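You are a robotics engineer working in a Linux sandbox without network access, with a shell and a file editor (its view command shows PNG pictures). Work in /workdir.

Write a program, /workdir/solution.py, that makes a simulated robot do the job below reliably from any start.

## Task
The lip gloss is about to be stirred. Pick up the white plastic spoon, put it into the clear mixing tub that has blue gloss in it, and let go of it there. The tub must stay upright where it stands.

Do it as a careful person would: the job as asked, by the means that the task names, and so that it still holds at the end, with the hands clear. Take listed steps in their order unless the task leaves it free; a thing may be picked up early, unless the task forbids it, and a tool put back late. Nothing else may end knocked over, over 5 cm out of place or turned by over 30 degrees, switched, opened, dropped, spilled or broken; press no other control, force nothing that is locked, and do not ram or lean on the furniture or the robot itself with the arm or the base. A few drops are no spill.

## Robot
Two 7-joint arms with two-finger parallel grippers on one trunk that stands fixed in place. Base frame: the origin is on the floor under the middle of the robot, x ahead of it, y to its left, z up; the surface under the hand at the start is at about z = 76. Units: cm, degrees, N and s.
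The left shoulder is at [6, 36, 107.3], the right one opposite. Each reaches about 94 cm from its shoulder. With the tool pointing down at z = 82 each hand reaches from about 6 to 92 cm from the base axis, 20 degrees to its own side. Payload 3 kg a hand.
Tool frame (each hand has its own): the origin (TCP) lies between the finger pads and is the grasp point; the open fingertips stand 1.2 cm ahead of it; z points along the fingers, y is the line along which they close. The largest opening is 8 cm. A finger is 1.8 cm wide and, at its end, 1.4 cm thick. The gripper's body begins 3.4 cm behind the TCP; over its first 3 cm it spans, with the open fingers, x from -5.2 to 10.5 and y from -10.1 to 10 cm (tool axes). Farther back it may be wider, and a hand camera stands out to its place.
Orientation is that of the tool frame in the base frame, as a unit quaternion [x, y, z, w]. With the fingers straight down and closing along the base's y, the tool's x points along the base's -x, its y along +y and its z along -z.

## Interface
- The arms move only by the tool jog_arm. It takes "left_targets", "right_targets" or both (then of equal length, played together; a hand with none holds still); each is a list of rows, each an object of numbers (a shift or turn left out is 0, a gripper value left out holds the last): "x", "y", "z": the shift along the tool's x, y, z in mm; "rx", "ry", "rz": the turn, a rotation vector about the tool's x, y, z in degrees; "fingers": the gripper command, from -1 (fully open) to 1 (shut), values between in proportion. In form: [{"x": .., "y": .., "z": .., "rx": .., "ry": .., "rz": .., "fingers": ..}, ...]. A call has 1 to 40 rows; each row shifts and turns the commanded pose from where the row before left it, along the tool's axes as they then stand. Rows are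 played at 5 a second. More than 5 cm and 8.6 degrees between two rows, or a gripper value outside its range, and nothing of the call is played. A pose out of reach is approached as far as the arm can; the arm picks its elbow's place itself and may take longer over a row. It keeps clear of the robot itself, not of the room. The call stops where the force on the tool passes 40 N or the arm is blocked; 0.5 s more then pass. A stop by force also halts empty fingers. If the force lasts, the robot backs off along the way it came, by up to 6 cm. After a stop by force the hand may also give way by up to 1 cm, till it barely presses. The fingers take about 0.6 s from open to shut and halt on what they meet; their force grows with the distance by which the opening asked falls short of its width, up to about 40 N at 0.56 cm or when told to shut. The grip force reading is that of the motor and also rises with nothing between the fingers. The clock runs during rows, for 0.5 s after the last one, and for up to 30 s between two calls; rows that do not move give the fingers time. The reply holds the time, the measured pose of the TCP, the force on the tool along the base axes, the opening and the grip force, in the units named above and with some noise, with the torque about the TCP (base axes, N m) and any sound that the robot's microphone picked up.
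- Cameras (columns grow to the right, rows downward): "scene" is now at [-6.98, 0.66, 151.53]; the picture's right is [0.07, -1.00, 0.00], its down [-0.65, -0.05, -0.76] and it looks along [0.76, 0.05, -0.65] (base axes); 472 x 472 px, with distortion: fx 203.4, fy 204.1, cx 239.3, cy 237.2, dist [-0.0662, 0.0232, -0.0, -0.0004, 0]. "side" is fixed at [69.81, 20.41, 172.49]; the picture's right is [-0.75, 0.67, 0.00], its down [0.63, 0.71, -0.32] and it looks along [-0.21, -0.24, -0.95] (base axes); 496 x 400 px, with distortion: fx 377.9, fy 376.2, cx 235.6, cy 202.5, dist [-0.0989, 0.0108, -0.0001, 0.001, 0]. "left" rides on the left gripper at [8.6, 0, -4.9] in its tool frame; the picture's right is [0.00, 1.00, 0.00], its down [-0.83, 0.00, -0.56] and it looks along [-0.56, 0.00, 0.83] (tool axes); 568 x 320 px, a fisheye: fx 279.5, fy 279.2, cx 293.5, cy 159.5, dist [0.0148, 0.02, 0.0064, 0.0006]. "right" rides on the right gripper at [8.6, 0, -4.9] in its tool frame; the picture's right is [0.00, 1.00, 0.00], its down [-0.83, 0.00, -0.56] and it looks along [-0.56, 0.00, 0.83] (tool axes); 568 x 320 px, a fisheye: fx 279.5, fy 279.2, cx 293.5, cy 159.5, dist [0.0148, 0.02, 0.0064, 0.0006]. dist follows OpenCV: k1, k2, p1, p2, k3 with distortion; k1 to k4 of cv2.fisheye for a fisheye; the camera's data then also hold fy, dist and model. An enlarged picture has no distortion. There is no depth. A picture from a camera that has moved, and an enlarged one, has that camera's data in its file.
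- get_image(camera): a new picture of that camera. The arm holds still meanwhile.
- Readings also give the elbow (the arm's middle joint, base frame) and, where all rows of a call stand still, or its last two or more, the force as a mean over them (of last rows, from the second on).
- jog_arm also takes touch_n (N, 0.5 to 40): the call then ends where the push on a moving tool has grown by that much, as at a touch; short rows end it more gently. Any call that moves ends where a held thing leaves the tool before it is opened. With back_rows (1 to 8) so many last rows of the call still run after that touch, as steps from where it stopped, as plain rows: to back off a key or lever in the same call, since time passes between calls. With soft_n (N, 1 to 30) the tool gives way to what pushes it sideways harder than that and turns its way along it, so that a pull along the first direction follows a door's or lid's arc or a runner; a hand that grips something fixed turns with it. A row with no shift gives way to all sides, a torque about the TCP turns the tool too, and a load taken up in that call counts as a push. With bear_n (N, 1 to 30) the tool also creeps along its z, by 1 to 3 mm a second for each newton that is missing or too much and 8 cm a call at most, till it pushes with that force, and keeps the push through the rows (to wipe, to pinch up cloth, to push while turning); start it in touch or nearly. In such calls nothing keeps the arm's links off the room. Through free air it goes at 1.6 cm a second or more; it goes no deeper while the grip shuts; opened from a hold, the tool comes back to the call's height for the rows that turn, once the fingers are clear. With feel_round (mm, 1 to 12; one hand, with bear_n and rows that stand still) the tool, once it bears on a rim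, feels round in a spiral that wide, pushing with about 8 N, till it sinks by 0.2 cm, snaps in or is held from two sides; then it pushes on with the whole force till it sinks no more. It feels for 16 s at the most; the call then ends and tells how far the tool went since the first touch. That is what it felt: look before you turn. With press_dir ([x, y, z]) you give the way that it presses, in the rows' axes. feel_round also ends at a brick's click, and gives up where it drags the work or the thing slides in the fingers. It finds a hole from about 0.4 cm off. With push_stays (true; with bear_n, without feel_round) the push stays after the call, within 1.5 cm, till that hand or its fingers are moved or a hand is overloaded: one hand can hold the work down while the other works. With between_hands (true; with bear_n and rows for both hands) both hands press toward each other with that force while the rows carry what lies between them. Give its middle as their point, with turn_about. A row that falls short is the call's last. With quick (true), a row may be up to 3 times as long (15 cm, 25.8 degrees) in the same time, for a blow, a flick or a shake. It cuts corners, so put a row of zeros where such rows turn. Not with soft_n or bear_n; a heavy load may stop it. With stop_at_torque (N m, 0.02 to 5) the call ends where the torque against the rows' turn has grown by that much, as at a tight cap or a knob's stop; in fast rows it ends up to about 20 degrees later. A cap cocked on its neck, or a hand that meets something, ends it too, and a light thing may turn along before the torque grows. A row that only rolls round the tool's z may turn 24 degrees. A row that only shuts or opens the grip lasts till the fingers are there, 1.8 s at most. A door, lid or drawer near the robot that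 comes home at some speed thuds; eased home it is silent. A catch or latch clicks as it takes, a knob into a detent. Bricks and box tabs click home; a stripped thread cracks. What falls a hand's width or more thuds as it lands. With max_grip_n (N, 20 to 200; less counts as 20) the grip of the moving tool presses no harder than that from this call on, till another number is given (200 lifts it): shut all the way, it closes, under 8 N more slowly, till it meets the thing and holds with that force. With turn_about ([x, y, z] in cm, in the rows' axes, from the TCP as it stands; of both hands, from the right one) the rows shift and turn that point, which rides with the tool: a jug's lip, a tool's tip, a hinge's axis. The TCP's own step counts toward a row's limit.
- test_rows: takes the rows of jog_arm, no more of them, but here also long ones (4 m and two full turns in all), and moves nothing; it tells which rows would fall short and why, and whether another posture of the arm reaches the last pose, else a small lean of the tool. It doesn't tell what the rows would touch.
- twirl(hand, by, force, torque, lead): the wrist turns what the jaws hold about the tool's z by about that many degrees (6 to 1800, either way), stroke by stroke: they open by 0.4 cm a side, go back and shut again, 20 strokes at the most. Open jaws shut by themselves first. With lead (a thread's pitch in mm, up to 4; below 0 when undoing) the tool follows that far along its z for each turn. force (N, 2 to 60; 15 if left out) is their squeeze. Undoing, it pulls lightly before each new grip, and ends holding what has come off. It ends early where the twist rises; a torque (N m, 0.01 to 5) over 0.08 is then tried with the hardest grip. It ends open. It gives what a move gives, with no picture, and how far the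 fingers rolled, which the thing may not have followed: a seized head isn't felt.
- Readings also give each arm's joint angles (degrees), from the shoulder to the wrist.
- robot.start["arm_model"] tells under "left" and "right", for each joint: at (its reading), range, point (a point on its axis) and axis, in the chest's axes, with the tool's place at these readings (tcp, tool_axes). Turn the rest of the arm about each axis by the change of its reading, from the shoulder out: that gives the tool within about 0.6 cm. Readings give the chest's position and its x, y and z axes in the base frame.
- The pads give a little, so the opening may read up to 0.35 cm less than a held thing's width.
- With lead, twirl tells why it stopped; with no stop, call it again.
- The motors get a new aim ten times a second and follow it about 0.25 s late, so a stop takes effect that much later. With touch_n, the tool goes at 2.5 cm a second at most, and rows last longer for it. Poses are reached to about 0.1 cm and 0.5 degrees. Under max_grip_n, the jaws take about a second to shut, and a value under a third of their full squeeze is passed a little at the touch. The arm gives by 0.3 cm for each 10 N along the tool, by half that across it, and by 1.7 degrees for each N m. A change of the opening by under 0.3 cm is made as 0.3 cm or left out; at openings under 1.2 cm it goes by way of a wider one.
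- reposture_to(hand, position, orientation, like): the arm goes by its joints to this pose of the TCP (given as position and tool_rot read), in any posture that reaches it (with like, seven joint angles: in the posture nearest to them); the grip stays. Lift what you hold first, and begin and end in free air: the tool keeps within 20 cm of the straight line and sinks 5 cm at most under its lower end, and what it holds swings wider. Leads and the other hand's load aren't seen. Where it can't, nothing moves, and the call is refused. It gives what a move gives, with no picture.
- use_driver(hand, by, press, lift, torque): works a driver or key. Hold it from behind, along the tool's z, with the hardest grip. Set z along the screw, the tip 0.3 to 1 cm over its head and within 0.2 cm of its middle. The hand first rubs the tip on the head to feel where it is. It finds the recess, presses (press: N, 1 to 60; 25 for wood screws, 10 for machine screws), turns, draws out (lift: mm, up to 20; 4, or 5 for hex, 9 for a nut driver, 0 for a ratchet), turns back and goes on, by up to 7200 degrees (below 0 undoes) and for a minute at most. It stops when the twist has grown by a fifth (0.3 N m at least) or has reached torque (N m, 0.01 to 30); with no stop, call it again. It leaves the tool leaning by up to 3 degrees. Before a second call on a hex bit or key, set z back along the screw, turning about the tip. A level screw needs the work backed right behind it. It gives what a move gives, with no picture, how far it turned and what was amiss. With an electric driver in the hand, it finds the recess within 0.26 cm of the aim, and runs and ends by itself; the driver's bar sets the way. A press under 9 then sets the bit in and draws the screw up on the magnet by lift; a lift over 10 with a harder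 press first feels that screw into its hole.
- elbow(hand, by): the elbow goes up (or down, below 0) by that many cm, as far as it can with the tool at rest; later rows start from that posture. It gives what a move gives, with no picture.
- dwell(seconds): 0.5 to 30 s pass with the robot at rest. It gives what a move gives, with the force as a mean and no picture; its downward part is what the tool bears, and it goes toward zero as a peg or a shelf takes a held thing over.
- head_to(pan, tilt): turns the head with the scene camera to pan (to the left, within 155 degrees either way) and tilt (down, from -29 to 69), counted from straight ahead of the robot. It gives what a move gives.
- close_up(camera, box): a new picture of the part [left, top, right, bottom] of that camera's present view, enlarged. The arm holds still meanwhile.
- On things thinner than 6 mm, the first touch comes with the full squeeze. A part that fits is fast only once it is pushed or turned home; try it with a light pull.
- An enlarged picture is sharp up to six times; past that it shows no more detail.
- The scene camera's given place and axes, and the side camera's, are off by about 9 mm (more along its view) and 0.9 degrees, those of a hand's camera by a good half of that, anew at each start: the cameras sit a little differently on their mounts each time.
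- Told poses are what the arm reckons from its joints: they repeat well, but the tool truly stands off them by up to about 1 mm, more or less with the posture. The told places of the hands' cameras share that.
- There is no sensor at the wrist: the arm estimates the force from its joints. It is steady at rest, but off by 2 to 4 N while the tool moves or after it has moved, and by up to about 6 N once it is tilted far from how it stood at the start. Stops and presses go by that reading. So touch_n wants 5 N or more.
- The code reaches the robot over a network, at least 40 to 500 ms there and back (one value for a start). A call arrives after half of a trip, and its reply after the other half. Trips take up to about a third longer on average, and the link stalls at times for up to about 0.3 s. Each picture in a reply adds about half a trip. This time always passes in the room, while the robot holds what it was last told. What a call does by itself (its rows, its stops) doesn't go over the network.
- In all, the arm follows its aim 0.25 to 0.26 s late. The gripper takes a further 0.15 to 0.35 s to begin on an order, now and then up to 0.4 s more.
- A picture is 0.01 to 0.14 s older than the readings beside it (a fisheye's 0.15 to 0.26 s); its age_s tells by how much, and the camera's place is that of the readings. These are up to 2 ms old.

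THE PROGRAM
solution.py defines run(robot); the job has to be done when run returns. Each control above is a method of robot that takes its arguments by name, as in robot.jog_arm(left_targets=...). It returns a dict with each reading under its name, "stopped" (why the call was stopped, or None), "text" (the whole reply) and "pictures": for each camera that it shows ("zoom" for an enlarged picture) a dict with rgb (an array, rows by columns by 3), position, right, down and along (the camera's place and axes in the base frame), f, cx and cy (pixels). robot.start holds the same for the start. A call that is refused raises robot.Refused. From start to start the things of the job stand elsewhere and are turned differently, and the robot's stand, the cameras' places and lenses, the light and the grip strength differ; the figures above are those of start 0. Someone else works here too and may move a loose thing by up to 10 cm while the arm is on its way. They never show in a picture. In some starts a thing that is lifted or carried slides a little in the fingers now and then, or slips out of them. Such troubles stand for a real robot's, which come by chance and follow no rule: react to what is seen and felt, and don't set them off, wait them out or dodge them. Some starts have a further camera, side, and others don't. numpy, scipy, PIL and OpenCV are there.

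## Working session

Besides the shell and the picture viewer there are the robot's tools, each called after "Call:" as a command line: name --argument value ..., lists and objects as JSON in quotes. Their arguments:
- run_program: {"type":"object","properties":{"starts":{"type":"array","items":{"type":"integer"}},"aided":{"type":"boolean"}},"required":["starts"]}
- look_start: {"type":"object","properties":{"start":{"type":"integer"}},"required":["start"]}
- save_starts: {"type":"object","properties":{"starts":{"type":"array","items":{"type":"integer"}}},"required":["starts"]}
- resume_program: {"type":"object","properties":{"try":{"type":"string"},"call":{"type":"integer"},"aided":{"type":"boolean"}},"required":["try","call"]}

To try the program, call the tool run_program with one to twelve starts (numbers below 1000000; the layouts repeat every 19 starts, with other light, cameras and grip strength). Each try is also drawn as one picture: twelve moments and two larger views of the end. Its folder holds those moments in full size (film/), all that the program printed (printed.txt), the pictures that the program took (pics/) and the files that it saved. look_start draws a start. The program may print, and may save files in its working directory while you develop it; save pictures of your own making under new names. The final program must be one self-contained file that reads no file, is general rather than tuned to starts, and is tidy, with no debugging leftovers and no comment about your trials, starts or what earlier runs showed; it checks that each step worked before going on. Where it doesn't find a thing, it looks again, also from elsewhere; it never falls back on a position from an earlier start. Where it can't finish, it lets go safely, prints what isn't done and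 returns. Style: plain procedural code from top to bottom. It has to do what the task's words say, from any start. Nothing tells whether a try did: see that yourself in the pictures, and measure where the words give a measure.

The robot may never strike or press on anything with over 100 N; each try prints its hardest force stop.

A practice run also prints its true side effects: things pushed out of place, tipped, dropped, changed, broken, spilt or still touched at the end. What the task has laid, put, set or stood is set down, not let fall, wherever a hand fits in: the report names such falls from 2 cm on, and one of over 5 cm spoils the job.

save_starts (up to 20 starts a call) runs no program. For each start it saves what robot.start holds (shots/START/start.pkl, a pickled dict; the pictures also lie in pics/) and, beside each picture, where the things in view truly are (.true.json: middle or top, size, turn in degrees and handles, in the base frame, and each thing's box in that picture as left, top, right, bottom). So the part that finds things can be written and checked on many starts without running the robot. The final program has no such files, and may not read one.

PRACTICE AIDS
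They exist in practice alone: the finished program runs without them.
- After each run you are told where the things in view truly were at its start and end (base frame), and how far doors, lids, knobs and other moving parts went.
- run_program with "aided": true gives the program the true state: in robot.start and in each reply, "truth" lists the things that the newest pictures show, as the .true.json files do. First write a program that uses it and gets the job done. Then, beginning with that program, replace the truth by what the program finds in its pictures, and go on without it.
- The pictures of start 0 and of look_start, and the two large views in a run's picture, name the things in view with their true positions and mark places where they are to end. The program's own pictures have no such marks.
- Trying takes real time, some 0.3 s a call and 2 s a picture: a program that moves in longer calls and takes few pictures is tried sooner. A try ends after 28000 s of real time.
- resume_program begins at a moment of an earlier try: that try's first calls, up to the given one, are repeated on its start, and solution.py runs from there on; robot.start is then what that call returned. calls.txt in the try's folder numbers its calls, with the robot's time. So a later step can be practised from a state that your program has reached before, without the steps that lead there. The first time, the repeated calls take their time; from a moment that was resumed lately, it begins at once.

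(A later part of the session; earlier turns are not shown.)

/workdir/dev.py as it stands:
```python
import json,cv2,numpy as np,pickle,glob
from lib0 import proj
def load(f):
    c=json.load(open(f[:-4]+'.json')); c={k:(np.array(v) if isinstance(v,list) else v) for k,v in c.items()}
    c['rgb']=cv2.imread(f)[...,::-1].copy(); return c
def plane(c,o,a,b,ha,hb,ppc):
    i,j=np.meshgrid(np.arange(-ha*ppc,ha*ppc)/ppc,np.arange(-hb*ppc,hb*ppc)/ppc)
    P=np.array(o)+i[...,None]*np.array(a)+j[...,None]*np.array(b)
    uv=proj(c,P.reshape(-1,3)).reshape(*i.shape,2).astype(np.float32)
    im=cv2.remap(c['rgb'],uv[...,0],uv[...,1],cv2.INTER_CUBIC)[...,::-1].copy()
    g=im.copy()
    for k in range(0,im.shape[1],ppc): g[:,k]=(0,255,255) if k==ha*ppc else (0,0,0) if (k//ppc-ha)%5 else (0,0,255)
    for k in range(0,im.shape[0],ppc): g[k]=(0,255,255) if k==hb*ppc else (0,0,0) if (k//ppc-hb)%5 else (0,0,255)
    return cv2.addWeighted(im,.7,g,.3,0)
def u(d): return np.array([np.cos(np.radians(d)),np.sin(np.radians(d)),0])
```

View /workdir/v/a.png

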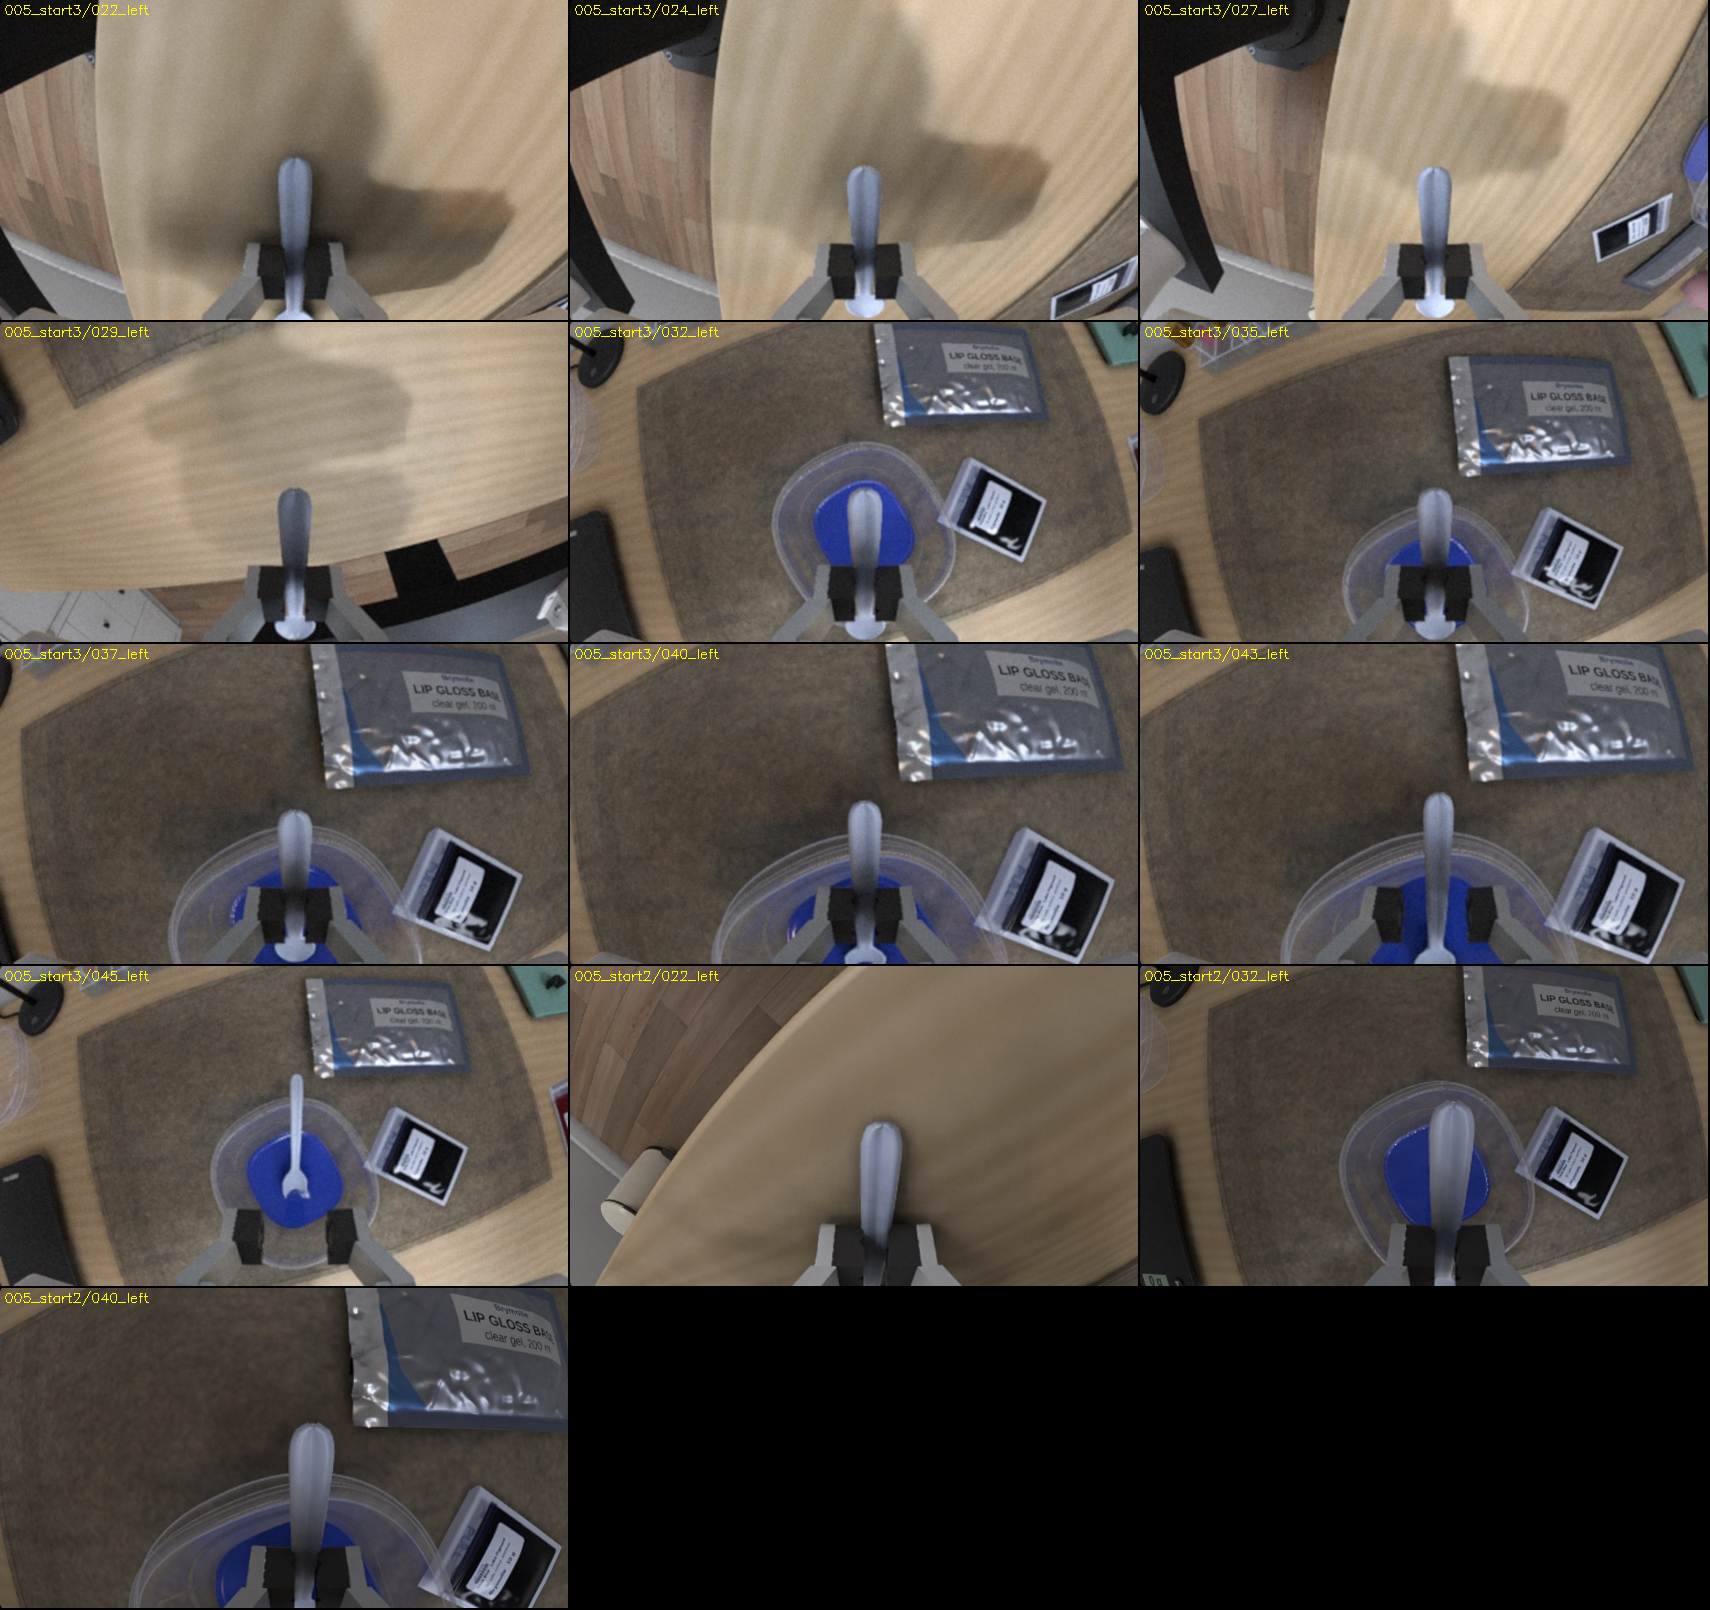

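View /workdir/v/b.png

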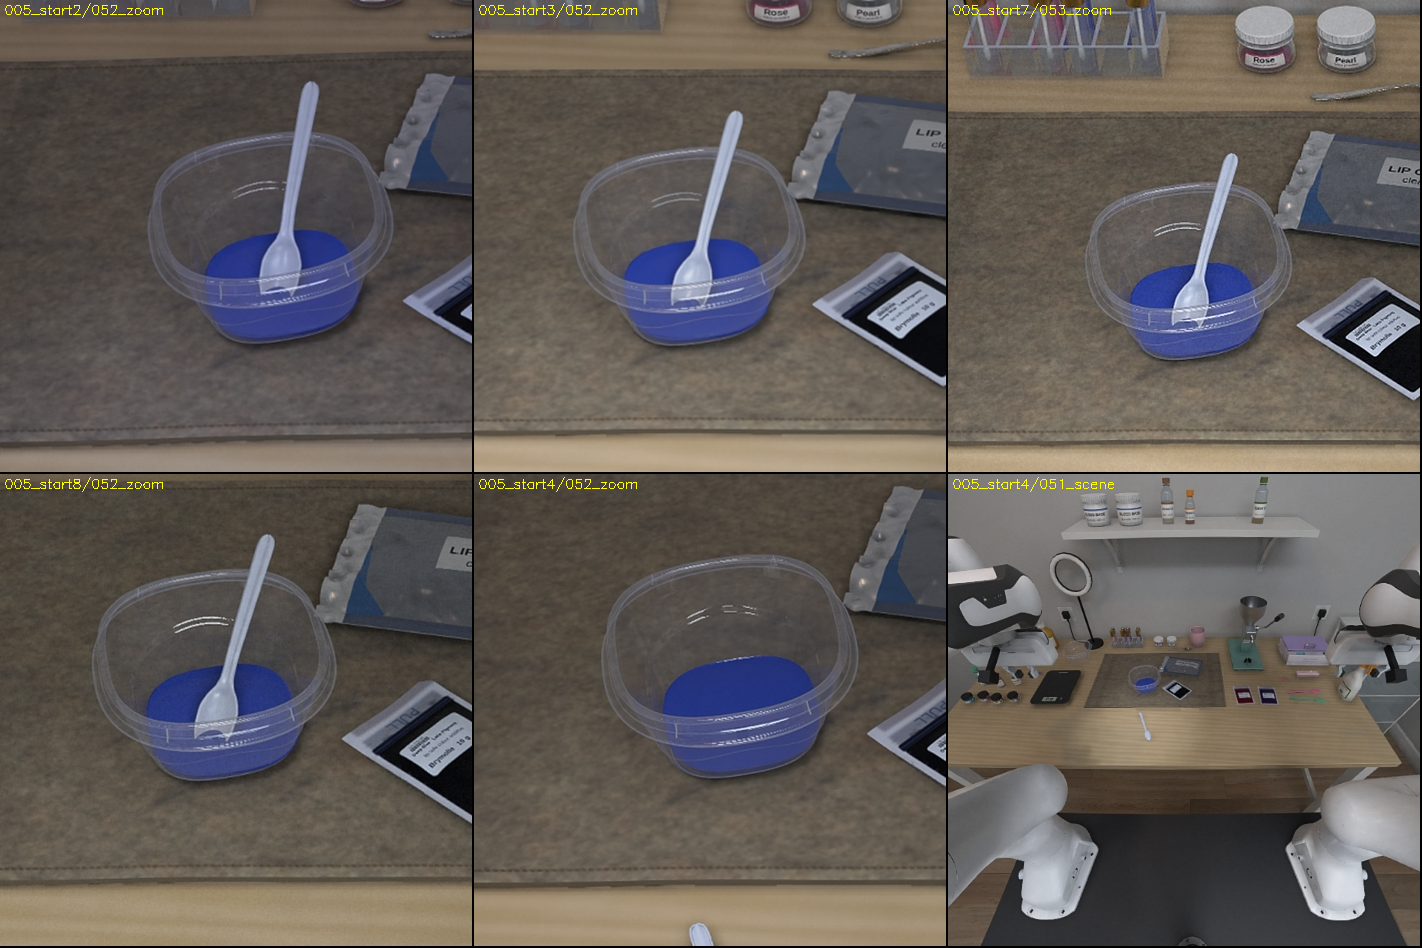

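```bash
cd /workdir; cat > per.py <<'E'
import itertools
import cv2
import numpy as np
from scipy import ndimage
from scipy.spatial.transform import Rotation

TABLE = 76.0
UP = np.array([0.0, 0.0, 1.0])
# distance from the bowl's tip, half width, height over the table
SPOON = np.array([[0.0, 0.05, 0.7], [0.2, 0.35, 0.7], [0.7, 0.72, 0.7], [1.2, 0.97, 0.7], [1.9, 1.16, 0.7],
                  [2.9, 1.22, 0.7], [3.3, 1.19, 0.7], [3.9, 0.95, 0.67], [4.5, 0.6, 0.65], [5.0, 0.46, 0.68],
                  [6.3, 0.41, 0.85], [9.0, 0.46, 0.62], [13.5, 0.52, 0.2], [13.95, 0.38, 0.17], [14.2, 0.05, 0.15]])
GRIP_AT = 9.0

def heading(degrees):
    a = np.radians(degrees)
    return np.stack([np.cos(a), np.sin(a), 0 * a], -1)

def project(pic, points):
    axes = np.array([pic["right"], pic["down"], pic["along"]])
    x, y, z = np.moveaxis((points - pic["position"]) @ axes.T, -1, 0)
    d = pic.get("dist")
    if pic.get("model") == "fisheye":
        r = np.hypot(x, y) + 1e-9
        angle = np.arctan2(r, z)
        scale = angle * np.polyval([d[3], d[2], d[1], d[0], 1], angle ** 2) / r
    else:
        z = np.maximum(z, 1e-3)
        scale = (1 if d is None else np.polyval([d[4], d[1], d[0], 1], (x * x + y * y) / z ** 2)) / z
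    return pic["f"] * x * scale + pic["cx"], pic.get("fy", pic["f"]) * y * scale + pic["cy"]

def sample(pic, image, points):
    u, v = project(pic, points)
    return ndimage.map_coordinates(image, [v, u], order=1, cval=np.nan, output=np.float32)

def log_colours(pic):
    return np.log(cv2.GaussianBlur(pic["rgb"].astype(np.float32), (0, 0), 0.8) + 6)

def whiteness(pic):
    c = log_colours(pic)
    return c.min(2) - 0.5 * c.max(2)

def search(score, start, spans, counts, rounds=4):
    best, spans = np.array(start, float), np.array(spans, float)
    for _ in range(rounds):
        grid = best + spans * np.array(list(itertools.product(*[np.linspace(-1, 1, n) for n in counts])))
        scores = score(grid)
        best = grid[np.argmax(scores)]
        spans, counts = spans * 2.4 / (np.array(counts) - 1), [5] * len(counts)
    return best, scores.max()
E
python3 - <<'E'
from dev import *
import per
from scipy.spatial.transform import Rotation
# fingers seen on the plane of their camera-side face
out=[]
for f in ['runs/005_start3/pics/010_left.png','runs/005_start2/pics/013_left.png','runs/004_start0/pics/013_left.png','runs/005_start7/pics/000_left.png']:
    try: c=load(f)
    except Exception as e: print(e); continue
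    y=c['right']; z=0.8264*c['along']+0.5631*c['down']; x=np.cross(y,z); p=c['position']-8.6*x+4.9*z
    out.append(plane(c,p+0.9*x,y,-z,7,3,60))
cv2.imwrite('v/a.png',np.vstack(out))
E
```

```text
(no output)
```

View /workdir/v/a.png

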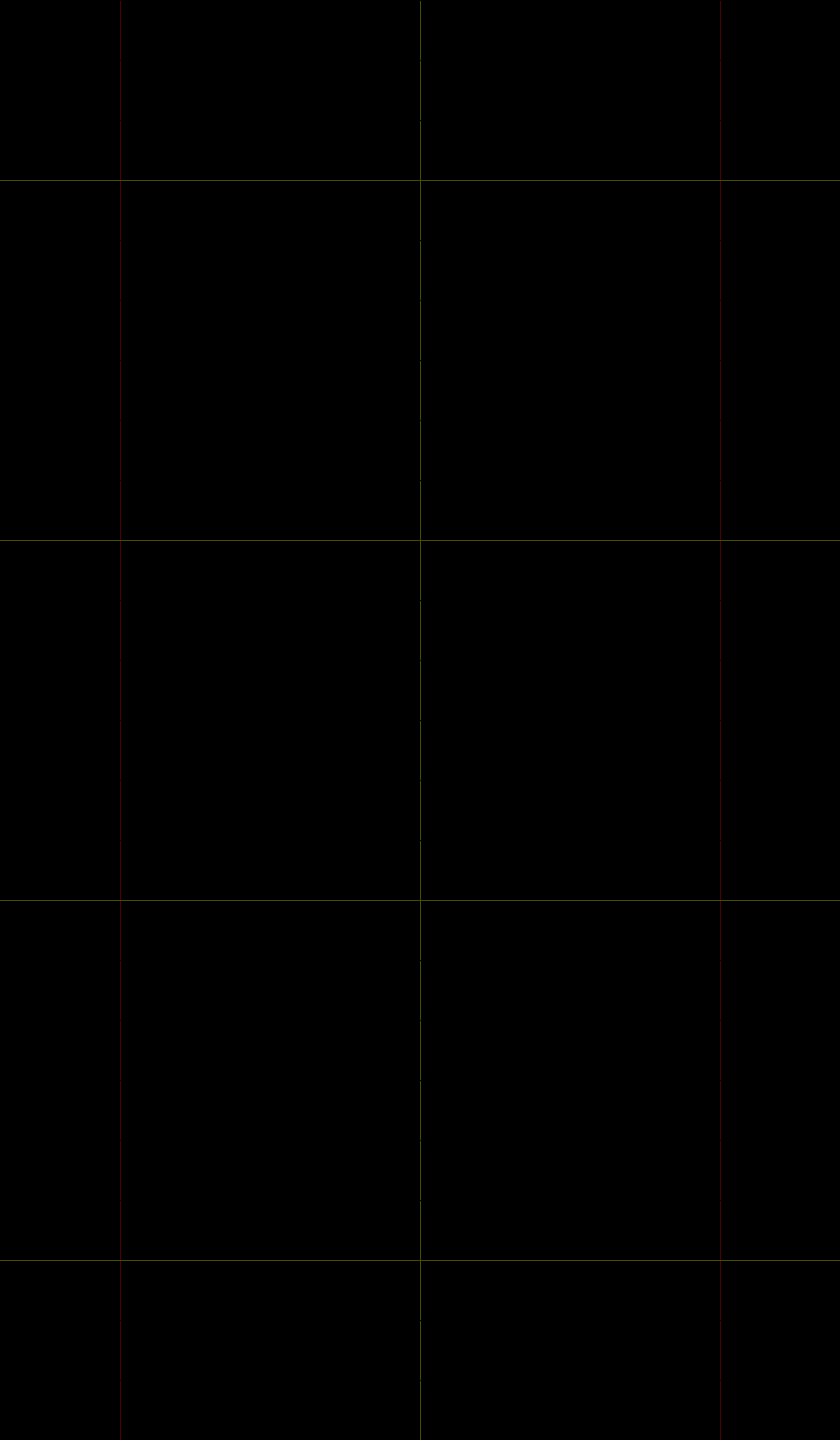

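```bash
cd /workdir && ls && cat base1.py && cat per.py && cat dev.py && cat lib0.py && cat tile.py
```

```text
base1.py
dev.py
lib0.py
mont.py
per.py
pics
runs
shots
solution.py
start0
summ.py
tile.py
v
import numpy as np, cv2
from scipy.spatial.transform import Rotation as Rot
S={}; YAW={'left':0.,'right':0.}
SIDE={'left':1,'right':-1}
def note(r):
    S.update(r); return r
def T(name):
    for t in S.get('truth',[]):
        if t['name']==name: return t
def ori(yaw,tilt=0): return Rot.from_euler('ZY',[yaw,180+tilt],degrees=True)
def u(d): return np.array([np.cos(np.radians(d)),np.sin(np.radians(d)),0])
def near(a,b): return b+(a-b+180)%360-180
def pose(h):
    R=Rot.from_quat(S[h+'_tool_rot']); x,y,z=R.as_matrix().T
    YAW[h]=near(np.degrees(np.arctan2(-y[0],y[1])),YAW[h])
    return np.array(S[h+'_position'],float),YAW[h],np.degrees(np.arctan2(x[2],-z[2])),R
def rows_for(h,way,step=4.):
    p,yaw,tilt,R=pose(h); rows=[]
    for p1,y1,t1 in way:
        p1=np.array(p1,float)
        n=int(max(1,np.ceil(np.linalg.norm(p1-p)/step),np.ceil(np.hypot(y1-yaw,t1-tilt)/8)))
        for k in range(1,n+1):
            R1=ori(yaw+(y1-yaw)*k/n,tilt+(t1-tilt)*k/n)
            rows.append(dict(zip(['x','y','z','rx','ry','rz'],map(float,[*R.inv().apply(p1-p)*10/n,*(R.inv()*R1).as_rotvec(degrees=True)]))))
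            R=R1
        p,yaw,tilt=p1,y1,t1
    return rows
def inhand(h):
    t=T('plastic spoon'); b=T('mixing tub')
    p,yaw,tilt,R=pose(h)
    s='' if not t else f"spoon {t['centre']} y{t['yaw']} t{t['tilt']} tool {np.round(R.inv().apply(np.array(t['centre'])-p),2)}"
    return s+(f" tub {b['centre']} {b['yaw']}" if b else '')
def move(robot,h,way,step=4.,fingers=None,chunk=20,**kw):
    rows=rows_for(h,way,step)
    if fingers is not None: rows[0]['fingers']=fingers
    for i in range(0,len(rows),chunk):
        r=note(robot.jog_arm(**{h+'_targets':rows[i:i+chunk]},**kw)); pose(h)
        if r['stopped']: break
    p,yaw,tilt,R=pose(h); e=way[-1]
    print(f"{S['t']:.1f} {h} {np.round(p,1)} y{yaw:.0f} t{tilt:.0f} err {np.linalg.norm(p-e[0]):.2f} {np.degrees((R.inv()*ori(*e[1:])).magnitude()):.1f} stop={r['stopped']} F{S[h+'_force']} o{S[h+'_opening']} g{S[h+'_gripper_force']} q{np.round(S[h+'_joint angles']).astype(int)} |",inhand(h))
    extra=[l for l in r['text'].split('\n') if not l.startswith(('t:','left_','right_','chest','head','left joints','right joints'))]
    if extra: print('   ',extra)
    return r
def grip(robot,h,w):
    r=note(robot.jog_arm(**{h+'_targets':[{'fingers':1-w/4},{},{}]}))
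    print(f"{S['t']:.1f} grip {w} o{S[h+'_opening']} g{S[h+'_gripper_force']} F{S[h+'_force']}",r['stopped'],inhand(h))
def look(robot,c):
    r=robot.get_image(camera=c); S['truth']=r.get('truth',[]); return r['pictures'][c]
def hdg(h,p): return np.degrees(np.arctan2(p[1]-36*SIDE[h],p[0]-6))
def dist(h,p): return np.hypot(p[1]-36*SIDE[h],p[0]-6)
def park(robot,h): move(robot,h,[([38,42*SIDE[h],112],0,0)])
def pick(robot,h):
    t=T('plastic spoon'); g=np.array(t['centre'])-2.4*u(t['yaw']); yaw=near(t['yaw'],hdg(h,g)-45*SIDE[h])
    move(robot,h,[([*g[:2],96],yaw,0)],fingers=0.2); look(robot,h)
    move(robot,h,[([*g[:2],90],yaw,0)]); look(robot,h)
    t=T('plastic spoon'); g=np.array(t['centre'])-2.4*u(t['yaw']); yaw=near(t['yaw'],hdg(h,g)-45*SIDE[h])
    move(robot,h,[([*g[:2],84],yaw,0)]); look(robot,h)
    t=T('plastic spoon'); g=np.array(t['centre'])-2.4*u(t['yaw']); yaw=near(t['yaw'],hdg(h,g)-45*SIDE[h])
    move(robot,h,[([*g[:2],80],yaw,0),([*g[:2],78.4],yaw,0)],step=2); look(robot,h)
    move(robot,h,[([*g[:2],76.2],yaw,0)],step=.1,chunk=40,touch_n=6)
    p=pose(h)[0]
    move(robot,h,[(p+[0,0,.2],yaw,0)])
    grip(robot,h,0); look(robot,h)
    move(robot,h,[(p+[0,0,4],yaw,0)],step=1); look(robot,h)
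    return yaw
def run(robot):
    note(robot.start)
    park(robot,'right'); park(robot,'left')
    note(robot.head_to(pan=0,tilt=48)); c=look(robot,'scene')
    H,W=c['rgb'].shape[:2]
    for b in ([W*.15,H*.3,W*.55,H*.7],[W*.45,H*.3,W*.85,H*.7]): robot.close_up(camera='scene',box=[int(v) for v in b])
    look(robot,'scene')
    tub=np.array(T('mixing tub')['centre'])
    t=T('plastic spoon'); g=np.array(t['centre'])-2.4*u(t['yaw'])
    if dist('left',g)>78:
        yaw=pick(robot,'right'); p=pose('right')[0]
        q=np.array([tub[0]-26,-2,p[2]])
        move(robot,'right',[(q,0,0)],step=3); look(robot,'right')
        move(robot,'right',[(q-[0,0,3.7],0,0)],step=1)
        grip(robot,'right',3)
        move(robot,'right',[(q+[0,0,15],0,0)]); park(robot,'right'); look(robot,'scene')
    h='left'
    yaw=pick(robot,h); p=pose(h)[0]
    move(robot,h,[([*p[:2],90],yaw,0)],step=3); look(robot,h)
    y1=hdg(h,tub)-180; d=u(y1); tilt=39
    off=ori(y1,tilt).apply([-9.5,0,.65])
    mid=np.array([*(tub+22*d)[:2],92])
    move(robot,h,[(mid,y1,0)],step=3); look(robot,h)
    tip=np.array([*(tub+3.0*d)[:2],77.3])
    move(robot,h,[(tip-off+5*d+[0,0,10],y1,tilt)],step=3); look(robot,h); look(robot,'scene')
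    tub=np.array(T('mixing tub')['centre']); tip=np.array([*(tub+3.0*d)[:2],77.3])
    move(robot,h,[(tip-off+[0,0,9],y1,tilt)],step=2); look(robot,h)
    move(robot,h,[(tip-off+[0,0,3],y1,tilt)],step=1); look(robot,h)
    move(robot,h,[(tip-off,y1,tilt)],step=.5,touch_n=6); look(robot,h)
    if 'side' in robot.start['pictures']: look(robot,'side')
    grip(robot,h,2.6); look(robot,h)
    move(robot,h,[(tip-off+[0,0,6],y1,tilt),(tip-off+5*d+[0,0,12],y1,tilt)],step=2); look(robot,h)
    move(robot,h,[(mid+[0,0,12],y1,0)]); park(robot,h)
    c=look(robot,'scene'); uv=proj(c,tub)[0]
    robot.close_up(camera='scene',box=[int(uv[0]-30),int(uv[1]-30),int(uv[0]+30),int(uv[1]+30)])
def proj(c,P):
    P=np.atleast_2d(P)-c['position']; X=P@np.array([c['right'],c['down'],c['along']]).T
    x,y=X[:,0]/X[:,2],X[:,1]/X[:,2]; d=c.get('dist')
    if d is not None and c.get('model')=='fisheye':
        r=np.hypot(X[:,0],X[:,1]); t=np.arctan2(r,X[:,2]); td=t*(1+d[0]*t**2+d[1]*t**4+d[2]*t**6+d[3]*t**8)
        x,y=X[:,0]/r*td,X[:,1]/r*td
    elif d is not None:
        r2=x*x+y*y; k=1+d[0]*r2+d[1]*r2*r2+d[4]*r2**3
        x,y=x*k+2*d[2]*x*y+d[3]*(r2+2*x*x),y*k+d[2]*(r2+2*y*y)+2*d[3]*x*y
    return np.stack([c['f']*x+c['cx'],c.get('fy',c['f'])*y+c['cy']],1)
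import itertools
import cv2
import numpy as np
from scipy import ndimage
from scipy.spatial.transform import Rotation

TABLE = 76.0
UP = np.array([0.0, 0.0, 1.0])
# distance from the bowl's tip, half width, height over the table
SPOON = np.array([[0.0, 0.05, 0.7], [0.2, 0.35, 0.7], [0.7, 0.72, 0.7], [1.2, 0.97, 0.7], [1.9, 1.16, 0.7],
                  [2.9, 1.22, 0.7], [3.3, 1.19, 0.7], [3.9, 0.95, 0.67], [4.5, 0.6, 0.65], [5.0, 0.46, 0.68],
                  [6.3, 0.41, 0.85], [9.0, 0.46, 0.62], [13.5, 0.52, 0.2], [13.95, 0.38, 0.17], [14.2, 0.05, 0.15]])
GRIP_AT = 9.0

def heading(degrees):
    a = np.radians(degrees)
    return np.stack([np.cos(a), np.sin(a), 0 * a], -1)

def project(pic, points):
    axes = np.array([pic["right"], pic["down"], pic["along"]])
    x, y, z = np.moveaxis((points - pic["position"]) @ axes.T, -1, 0)
    d = pic.get("dist")
    if pic.get("model") == "fisheye":
        r = np.hypot(x, y) + 1e-9
        angle = np.arctan2(r, z)
        scale = angle * np.polyval([d[3], d[2], d[1], d[0], 1], angle ** 2) / r
    else:
        z = np.maximum(z, 1e-3)
        scale = (1 if d is None else np.polyval([d[4], d[1], d[0], 1], (x * x + y * y) / z ** 2)) / z
    return pic["f"] * x * scale + pic["cx"], pic.get("fy", pic["f"]) * y * scale + pic["cy"]

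def sample(pic, image, points):
    u, v = project(pic, points)
    return ndimage.map_coordinates(image, [v, u], order=1, cval=np.nan, output=np.float32)

def log_colours(pic):
    return np.log(cv2.GaussianBlur(pic["rgb"].astype(np.float32), (0, 0), 0.8) + 6)

def whiteness(pic):
    c = log_colours(pic)
    return c.min(2) - 0.5 * c.max(2)

def search(score, start, spans, counts, rounds=4):
    best, spans = np.array(start, float), np.array(spans, float)
    for _ in range(rounds):
        grid = best + spans * np.array(list(itertools.product(*[np.linspace(-1, 1, n) for n in counts])))
        scores = score(grid)
        best = grid[np.argmax(scores)]
        spans, counts = spans * 2.4 / (np.array(counts) - 1), [5] * len(counts)
    return best, scores.max()
import json,cv2,numpy as np,pickle,glob
from lib0 import proj
def load(f):
    c=json.load(open(f[:-4]+'.json')); c={k:(np.array(v) if isinstance(v,list) else v) for k,v in c.items()}
    c['rgb']=cv2.imread(f)[...,::-1].copy(); return c
def plane(c,o,a,b,ha,hb,ppc):
    i,j=np.meshgrid(np.arange(-ha*ppc,ha*ppc)/ppc,np.arange(-hb*ppc,hb*ppc)/ppc)
    P=np.array(o)+i[...,None]*np.array(a)+j[...,None]*np.array(b)
    uv=proj(c,P.reshape(-1,3)).reshape(*i.shape,2).astype(np.float32)
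    im=cv2.remap(c['rgb'],uv[...,0],uv[...,1],cv2.INTER_CUBIC)[...,::-1].copy()
    g=im.copy()
    for k in range(0,im.shape[1],ppc): g[:,k]=(0,255,255) if k==ha*ppc else (0,0,0) if (k//ppc-ha)%5 else (0,0,255)
    for k in range(0,im.shape[0],ppc): g[k]=(0,255,255) if k==hb*ppc else (0,0,0) if (k//ppc-hb)%5 else (0,0,255)
    return cv2.addWeighted(im,.7,g,.3,0)
def u(d): return np.array([np.cos(np.radians(d)),np.sin(np.radians(d)),0])
import numpy as np, cv2, pickle
from scipy.spatial.transform import Rotation as Rot, Slerp
S={}
def upd(r):
    S.update({k:v for k,v in r.items() if k!='pictures'}); return r
def pose(h):
    return np.array(S[h+'_position'],float), Rot.from_quat(S[h+'_tool_rot'])
def rows_to(p0,R0,p1,R1,step=4.0,turn=8.0):
    n=int(max(1,np.ceil(np.linalg.norm(p1-p0)/step),np.ceil(np.degrees((R0.inv()*R1).magnitude())/turn)))
    rv=(R0.inv()*R1).as_rotvec()/n; rows=[]; R=R0
    for i in range(n):
        d=R.inv().apply((p1-p0)/n)*10
        rows.append(dict(zip(['x','y','z','rx','ry','rz'],map(float,[*d,*np.degrees(rv)]))))
        R=R*Rot.from_rotvec(rv)
    return rows
def move(robot,h,p,R,fingers=None,step=4.0,**kw):
    p0,R0=pose(h); rows=rows_to(p0,R0,np.array(p,float),R,step)
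    if fingers is not None: rows[0]['fingers']=fingers
    for i in range(0,len(rows),40):
        r=upd(robot.jog_arm(**{h+'_targets':rows[i:i+40]},**kw))
    p1,R1=pose(h)
    print('move',h,np.round(p,2),'err',np.round(p1-p,2),round(np.degrees((R1.inv()*R).magnitude()),2),r['stopped'],S[h+'_force'],S[h+'_joint angles'],S[h+'_opening'],list(r.get('pictures',{})),S['t'])
    return r
def ori(yaw,pitch=0,roll=0):
    # yaw: heading of -x tool ; pitch>0: fingers point toward the heading
    return Rot.from_euler('z',yaw,degrees=True)*Rot.from_euler('y',-pitch,degrees=True)*Rot.from_euler('x',roll,degrees=True)*Rot.from_quat([0,1,0,0])
def proj(c,P):
    P=np.atleast_2d(P)-c['position']; X=P@np.array([c['right'],c['down'],c['along']]).T
    x,y=X[:,0]/X[:,2],X[:,1]/X[:,2]; d=c.get('dist')
    if d is not None and c.get('model')=='fisheye':
        r=np.hypot(X[:,0],X[:,1]); t=np.arctan2(r,X[:,2]); td=t*(1+d[0]*t**2+d[1]*t**4+d[2]*t**6+d[3]*t**8)
        x,y=X[:,0]/r*td,X[:,1]/r*td
    elif d is not None:
        r2=x*x+y*y; k=1+d[0]*r2+d[1]*r2*r2+d[4]*r2**3
        x,y=x*k+2*d[2]*x*y+d[3]*(r2+2*x*x),y*k+d[2]*(r2+2*y*y)+2*d[3]*x*y
    return np.stack([c['f']*x+c['cx'],c.get('fy',c['f'])*y+c['cy']],1)
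def zoom(robot,cam,c,P,half):
    u,v=proj(c,P)[0]; H,W=c['rgb'].shape[:2]
    r=robot.close_up(camera=cam,box=[int(max(0,u-half)),int(max(0,v-half)),int(min(W,u+half)),int(min(H,v+half))])
    z=r['pictures']['zoom']; print('zoom',{k:(v if k!='rgb' else v.shape) for k,v in z.items()}, r['t'] if 't' in r else r.keys())
    return z
import sys,cv2,numpy as np
out,n=sys.argv[1],int(sys.argv[2]); ims=[]
for f in sys.argv[3:]:
    a=cv2.imread(f); cv2.putText(a,'/'.join(f.split('/')[-3::2])[:-4],(4,14),0,0.45,(0,255,255),1); ims.append(a)
rows=[]
for k in range(0,len(ims),n):
    r=ims[k:k+n]; h=max(a.shape[0] for a in r)
    rows.append(np.hstack([np.pad(a,((0,h-a.shape[0]),(0,2),(0,0))) for a in r]))
w=max(r.shape[1] for r in rows)
cv2.imwrite(out,np.vstack([np.pad(r,((0,2),(0,w-r.shape[1]),(0,0))) for r in rows]))
```

```bash
cd /workdir && ls runs runs/005_start1 runs/005_start1/pics && cat runs/005_start1/printed.txt | head -80; nproc; free -g
```

```text
runs:
002_start1
003_start14
004_start0
004_start5
004_start6
005_start1
005_start2
005_start3
005_start4
005_start7
005_start8

runs/005_start1:
calls.txt
film
film.png
pics
printed.txt
solution.py

runs/005_start1/pics:
000_left.json
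000_left.png
000_right.json
000_right.png
000_scene.json
000_scene.png
000_side.json
000_side.png
005_scene.json
005_scene.png
006_zoom.json
006_zoom.png
007_zoom.json
007_zoom.png
008_scene.json
008_scene.png
010_left.json
010_left.png
013_left.json
013_left.png
015_left.json
015_left.png
017_left.json
017_left.png
022_left.json
022_left.png
024_left.json
024_left.png
027_left.json
027_left.png
029_left.json
029_left.png
032_left.json
032_left.png
033_scene.json
033_scene.png
035_left.json
035_left.png
037_left.json
037_left.png
040_left.json
040_left.png
041_side.json
041_side.png
043_left.json
043_left.png
046_left.json
046_left.png
051_scene.json
051_scene.png
052_zoom.json
052_zoom.png
1.9 right [ 38.  -41.9 112. ] y-0 t-0 err 0.08 0.3 stop=None F[1.3, -0.3, 0.6] o8.0 g0.1 q[ -1 -43  -8 150  -6  73  -5] | spoon [50.1, -20.1, 76.2] y-41.0 t4 tool [-11.96  21.71  35.87] tub [71.0, 25.0, 79.9] -76.0
4.0 left [ 37.9  42.  111.9] y-0 t-0 err 0.14 0.2 stop=None F[1.5, -1.5, -0.9] o8.0 g0.0 q[ -2 -43  -7 150  -5  73  -6] | spoon [50.1, -20.1, 76.2] y-41.0 t4 tool [-12.24 -62.03  35.85] tub [71.0, 25.0, 79.9] -76.0
10.7 left [ 48.4 -18.6  96. ] y-41 t0 err 0.09 0.2 stop=None F[1.1, -0.7, 0.0] o3.16 g0.0 q[ 33  33  24  91 -15  59  20] | spoon [50.1, -20.1, 76.2] y-41.0 t4 tool [-2.360e+00 -1.000e-02  1.978e+01] tub [71.0, 25.0, 79.9] -76.0
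12.2 left [ 48.3 -18.5  90. ] y-41 t0 err 0.07 0.2 stop=None F[0.0, -0.7, 1.6] o3.16 g0.1 q[ 34  38  22  93 -17  53  21] | spoon [50.1, -20.1, 76.2] y-41.0 t4 tool [-2.47 -0.05 13.79] tub [71.0, 25.0, 79.9] -76.0
13.7 left [ 48.3 -18.6  84. ] y-41 t-0 err 0.09 0.5 stop=None F[-0.9, -0.5, 0.6] o3.16 g0.0 q[ 35  43  20  93 -19  47  22] | spoon [50.1, -20.1, 76.2] y-41.0 t4 tool [-2.33  0.1   7.8 ] tub [71.0, 25.0, 79.9] -76.0
15.4 left [ 48.3 -18.5  78.4] y-41 t0 err 0.06 0.2 stop=None F[0.4, -0.5, 0.7] o3.16 g0.1 q[ 36  49  18  91 -21  43  23] | spoon [50.1, -20.1, 76.2] y-41.0 t4 tool [-2.4  -0.04  2.24] tub [71.0, 25.0, 79.9] -76.0
19.6 left [ 48.3 -18.4  77.2] y-41 t0 err 1.04 0.2 stop=stopped in row 16 (left hand): the force on the tool changed by as much as was asked; the commanded pose now lies on the row's line, as far along as the tool got F[-0.3, -1.5, 0.8] o3.16 g0.1 q[ 37  51  18  91 -21  42  23] | spoon [50.1, -20.1, 76.2] y-41.0 t4 tool [-2.44 -0.07  1.04] tub [71.0, 25.0, 79.9] -76.0
    ["stopped in row 16 (left hand): the force on the tool changed by as much as was asked; the commanded pose now lies on the row's line, as far along as the tool got"]
20.6 left [ 48.3 -18.5  77.5] y-41 t0 err 0.06 0.2 stop=None F[0.0, -0.6, 0.6] o3.16 g0.1 q[ 37  50  18  91 -21  42  23] | spoon [50.1, -20.1, 76.2] y-41.0 t4 tool [-2.41 -0.04  1.28] tub [71.0, 25.0, 79.9] -76.0
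22.3 grip 0 o0.81 g25.0 F[0.1, -0.6, 0.6] None spoon [50.1, -20.1, 76.3] y-41.0 t4 tool [-2.41 -0.04  1.17] tub [71.0, 25.0, 79.9] -76.0
24.2 left [ 48.3 -18.4  81.2] y-41 t0 err 0.05 0.2 stop=None F[0.1, -1.0, -0.7] o0.81 g24.8 q[ 36  46  19  92 -20  45  22] | spoon [50.1, -20.0, 80.0] y-41.0 t4 tool [-2.41  0.02  1.21] tub [71.0, 25.0, 79.9] -76.0
25.9 left [ 48.3 -18.4  90. ] y-41 t-0 err 0.07 0.4 stop=stopped in row 3 (left hand): the held thing left the tool; the commanded pose is now the measured one F[-1.0, -1.8, 0.0] o0.0 g20.1 q[ 34  37  22  93 -16  52  21] | spoon [48.8, -18.5, 76.3] y-40.0 t9 tool [-0.42  0.24 13.71] tub [71.0, 25.0, 79.9] -76.0
    ['stopped in row 3 (left hand): the held thing left the tool; the commanded pose is now the measured one']
30.8 left [49.3 28.7 92.1] y-190 t0 err 0.12 0.5 stop=None F[0.0, -1.3, 0.6] o0.0 g19.6 q[ -19   -4   29  149    4   35 -183] | spoon [48.8, -18.5, 76.2] y-40.0 t9 tool [ 7.45 46.54 16.04] tub [71.0, 25.0, 79.9] -76.0
33.5 left [70.  25.2 93.7] y-189 t38 err 0.14 0.8 stop=None F[0.5, -0.8, -1.3] o0.0 g19.8 q[   9   22   -6  126  -38   -8 -145] | spoon [48.8, -18.5, 76.2] y-40.0 t9 tool [-21.61  46.65   4.83] tub [71.0, 25.0, 79.9] -76.0
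35.5 left [75.  24.4 92.8] y-190 t39 err 0.06 0.5 stop=None F[1.2, -0.7, -0.6] o0.0 g19.3 q[   3   29    2  116  -37   -5 -147] | spoon [48.8, -18.5, 76.2] y-40.0 t9 tool [-25.21  46.47   1.24] tub [71.0, 25.0, 79.9] -76.0
38.0 left [74.9 24.4 86.8] y-190 t39 err 0.06 0.3 stop=None F[0.7, -0.7, 0.2] o0.0 g19.8 q[  13   37  -10  114  -37  -13 -144] | spoon [48.8, -18.5, 76.2] y-40.0 t9 tool [-21.04  46.67  -3.7 ] tub [71.0, 25.0, 79.9] -76.0
40.3 left [74.9 24.3 83.8] y-190 t39 err 0.06 0.3 stop=None F[1.0, -1.8, 1.5] o0.0 g19.7 q[  15   41  -12  112  -36  -15 -143] | spoon [48.8, -18.5, 76.2] y-40.0 t9 tool [-19.23  46.59  -5.64] tub [71.0, 25.0, 79.9] -76.0
42.7 grip 2.6 o2.61 g0.1 F[1.3, -2.0, 1.7] None spoon [48.8, -18.5, 76.2] y-40.0 t9 tool [-19.2   46.62  -5.67] tub [71.0, 25.0, 79.9] -76.0
45.4 left [70.  25.2 95.7] y-190 t39 err 0.09 0.4 stop=None F[1.9, -0.7, -1.4] o2.61 g0.0 q[   3   19    0  126  -43   -6 -143] | spoon [48.8, -18.5, 76.2] y-40.0 t9 tool [-22.57  46.71   6.61] tub [71.0, 25.0, 79.9] -76.0
47.7 left [ 49.3  28.6 104.1] y-190 t0 err 0.13 0.5 stop=None F[-0.5, -0.9, -0.3] o2.61 g0.0 q[ -17  -19   26  142   10   55 -188] | spoon [48.8, -18.5, 76.2] y-40.0 t9 tool [ 7.21 46.5  27.89] tub [71.0, 25.0, 79.9] -76.0
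53.9 left [ 38.1  41.9 112.2] y0 t0 err 0.26 0.5 stop=None F[0.3, -1.0, 0.6] o2.61 g0.0 q[-58 -54  37 147  29  82 -39] | spoon [48.8, -18.5, 76.2] y-40.0 t9 tool [-10.52 -60.61  35.69] tub [71.0, 25.0, 79.9] -76.0
2
               total        used        free      shared  buff/cache   available
Mem:               3           0           3           0           0           3
Swap:              0           0           0
```

```bash
cd /workdir && python3 tile.py v/a.png 3 runs/005_start2/pics/0{10,13,15,17,22,24,27,29,32,35,37,40,43,46}_left.png; cat runs/005_start2/pics/010_left.json; cat runs/005_start2/calls.txt | head -60
```

```text
{"position": [42.19, -11.68, 100.68], "right": [0.6524, 0.7579, 0.0025], "down": [0.6252, -0.54, 0.5635], "along": [0.4285, -0.3661, -0.8261], "f": 279.5, "cx": 293.5, "cy": 159.5, "fy": 279.2, "dist": [0.0148, 0.02, 0.0064, 0.0006], "model": "fisheye", "age_s": 0.222}1 2.0 s jog_arm
2 4.4 s jog_arm
3 5.7 s head_to
4 5.9 s get_image
5 6.2 s close_up
6 6.5 s close_up
7 6.8 s get_image
8 10.9 s jog_arm
9 11.1 s get_image
10 12.3 s jog_arm
11 12.5 s get_image
12 13.8 s jog_arm
13 14.0 s get_image
14 15.6 s jog_arm
15 15.8 s get_image
16 19.6 s jog_arm
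17 20.6 s jog_arm
18 22.3 s jog_arm
19 22.5 s get_image
20 24.1 s jog_arm
21 24.3 s get_image
22 25.8 s jog_arm
23 26.0 s get_image
24 30.6 s jog_arm
25 30.8 s get_image
26 33.3 s jog_arm
27 33.5 s get_image
28 33.9 s get_image
29 35.3 s jog_arm
30 35.5 s get_image
31 37.7 s jog_arm
32 38.1 s get_image
33 40.2 s jog_arm
34 40.4 s get_image
35 40.7 s get_image
36 42.5 s jog_arm
37 42.8 s get_image
38 45.0 s jog_arm
39 45.2 s get_image
40 47.2 s jog_arm
41 51.9 s jog_arm
42 53.7 s jog_arm
43 53.9 s get_image
44 54.2 s close_up[ WARN:0@0.088] global loadsave.cpp:275 findDecoder imread_('runs/005_start2/pics/046_left.png'): can't open/read file: check file path/integrity
Traceback (most recent call last):
  File "/workdir/tile.py", line 7, in <module>
    r=ims[k:k+n]; h=max(a.shape[0] for a in r)
                    ~~~^^^^^^^^^^^^^^^^^^^^^^^
  File "/workdir/tile.py", line 7, in <genexpr>
    r=ims[k:k+n]; h=max(a.shape[0] for a in r)
                        ^^^^^^^
AttributeError: 'NoneType' object has no attribute 'shape'
```

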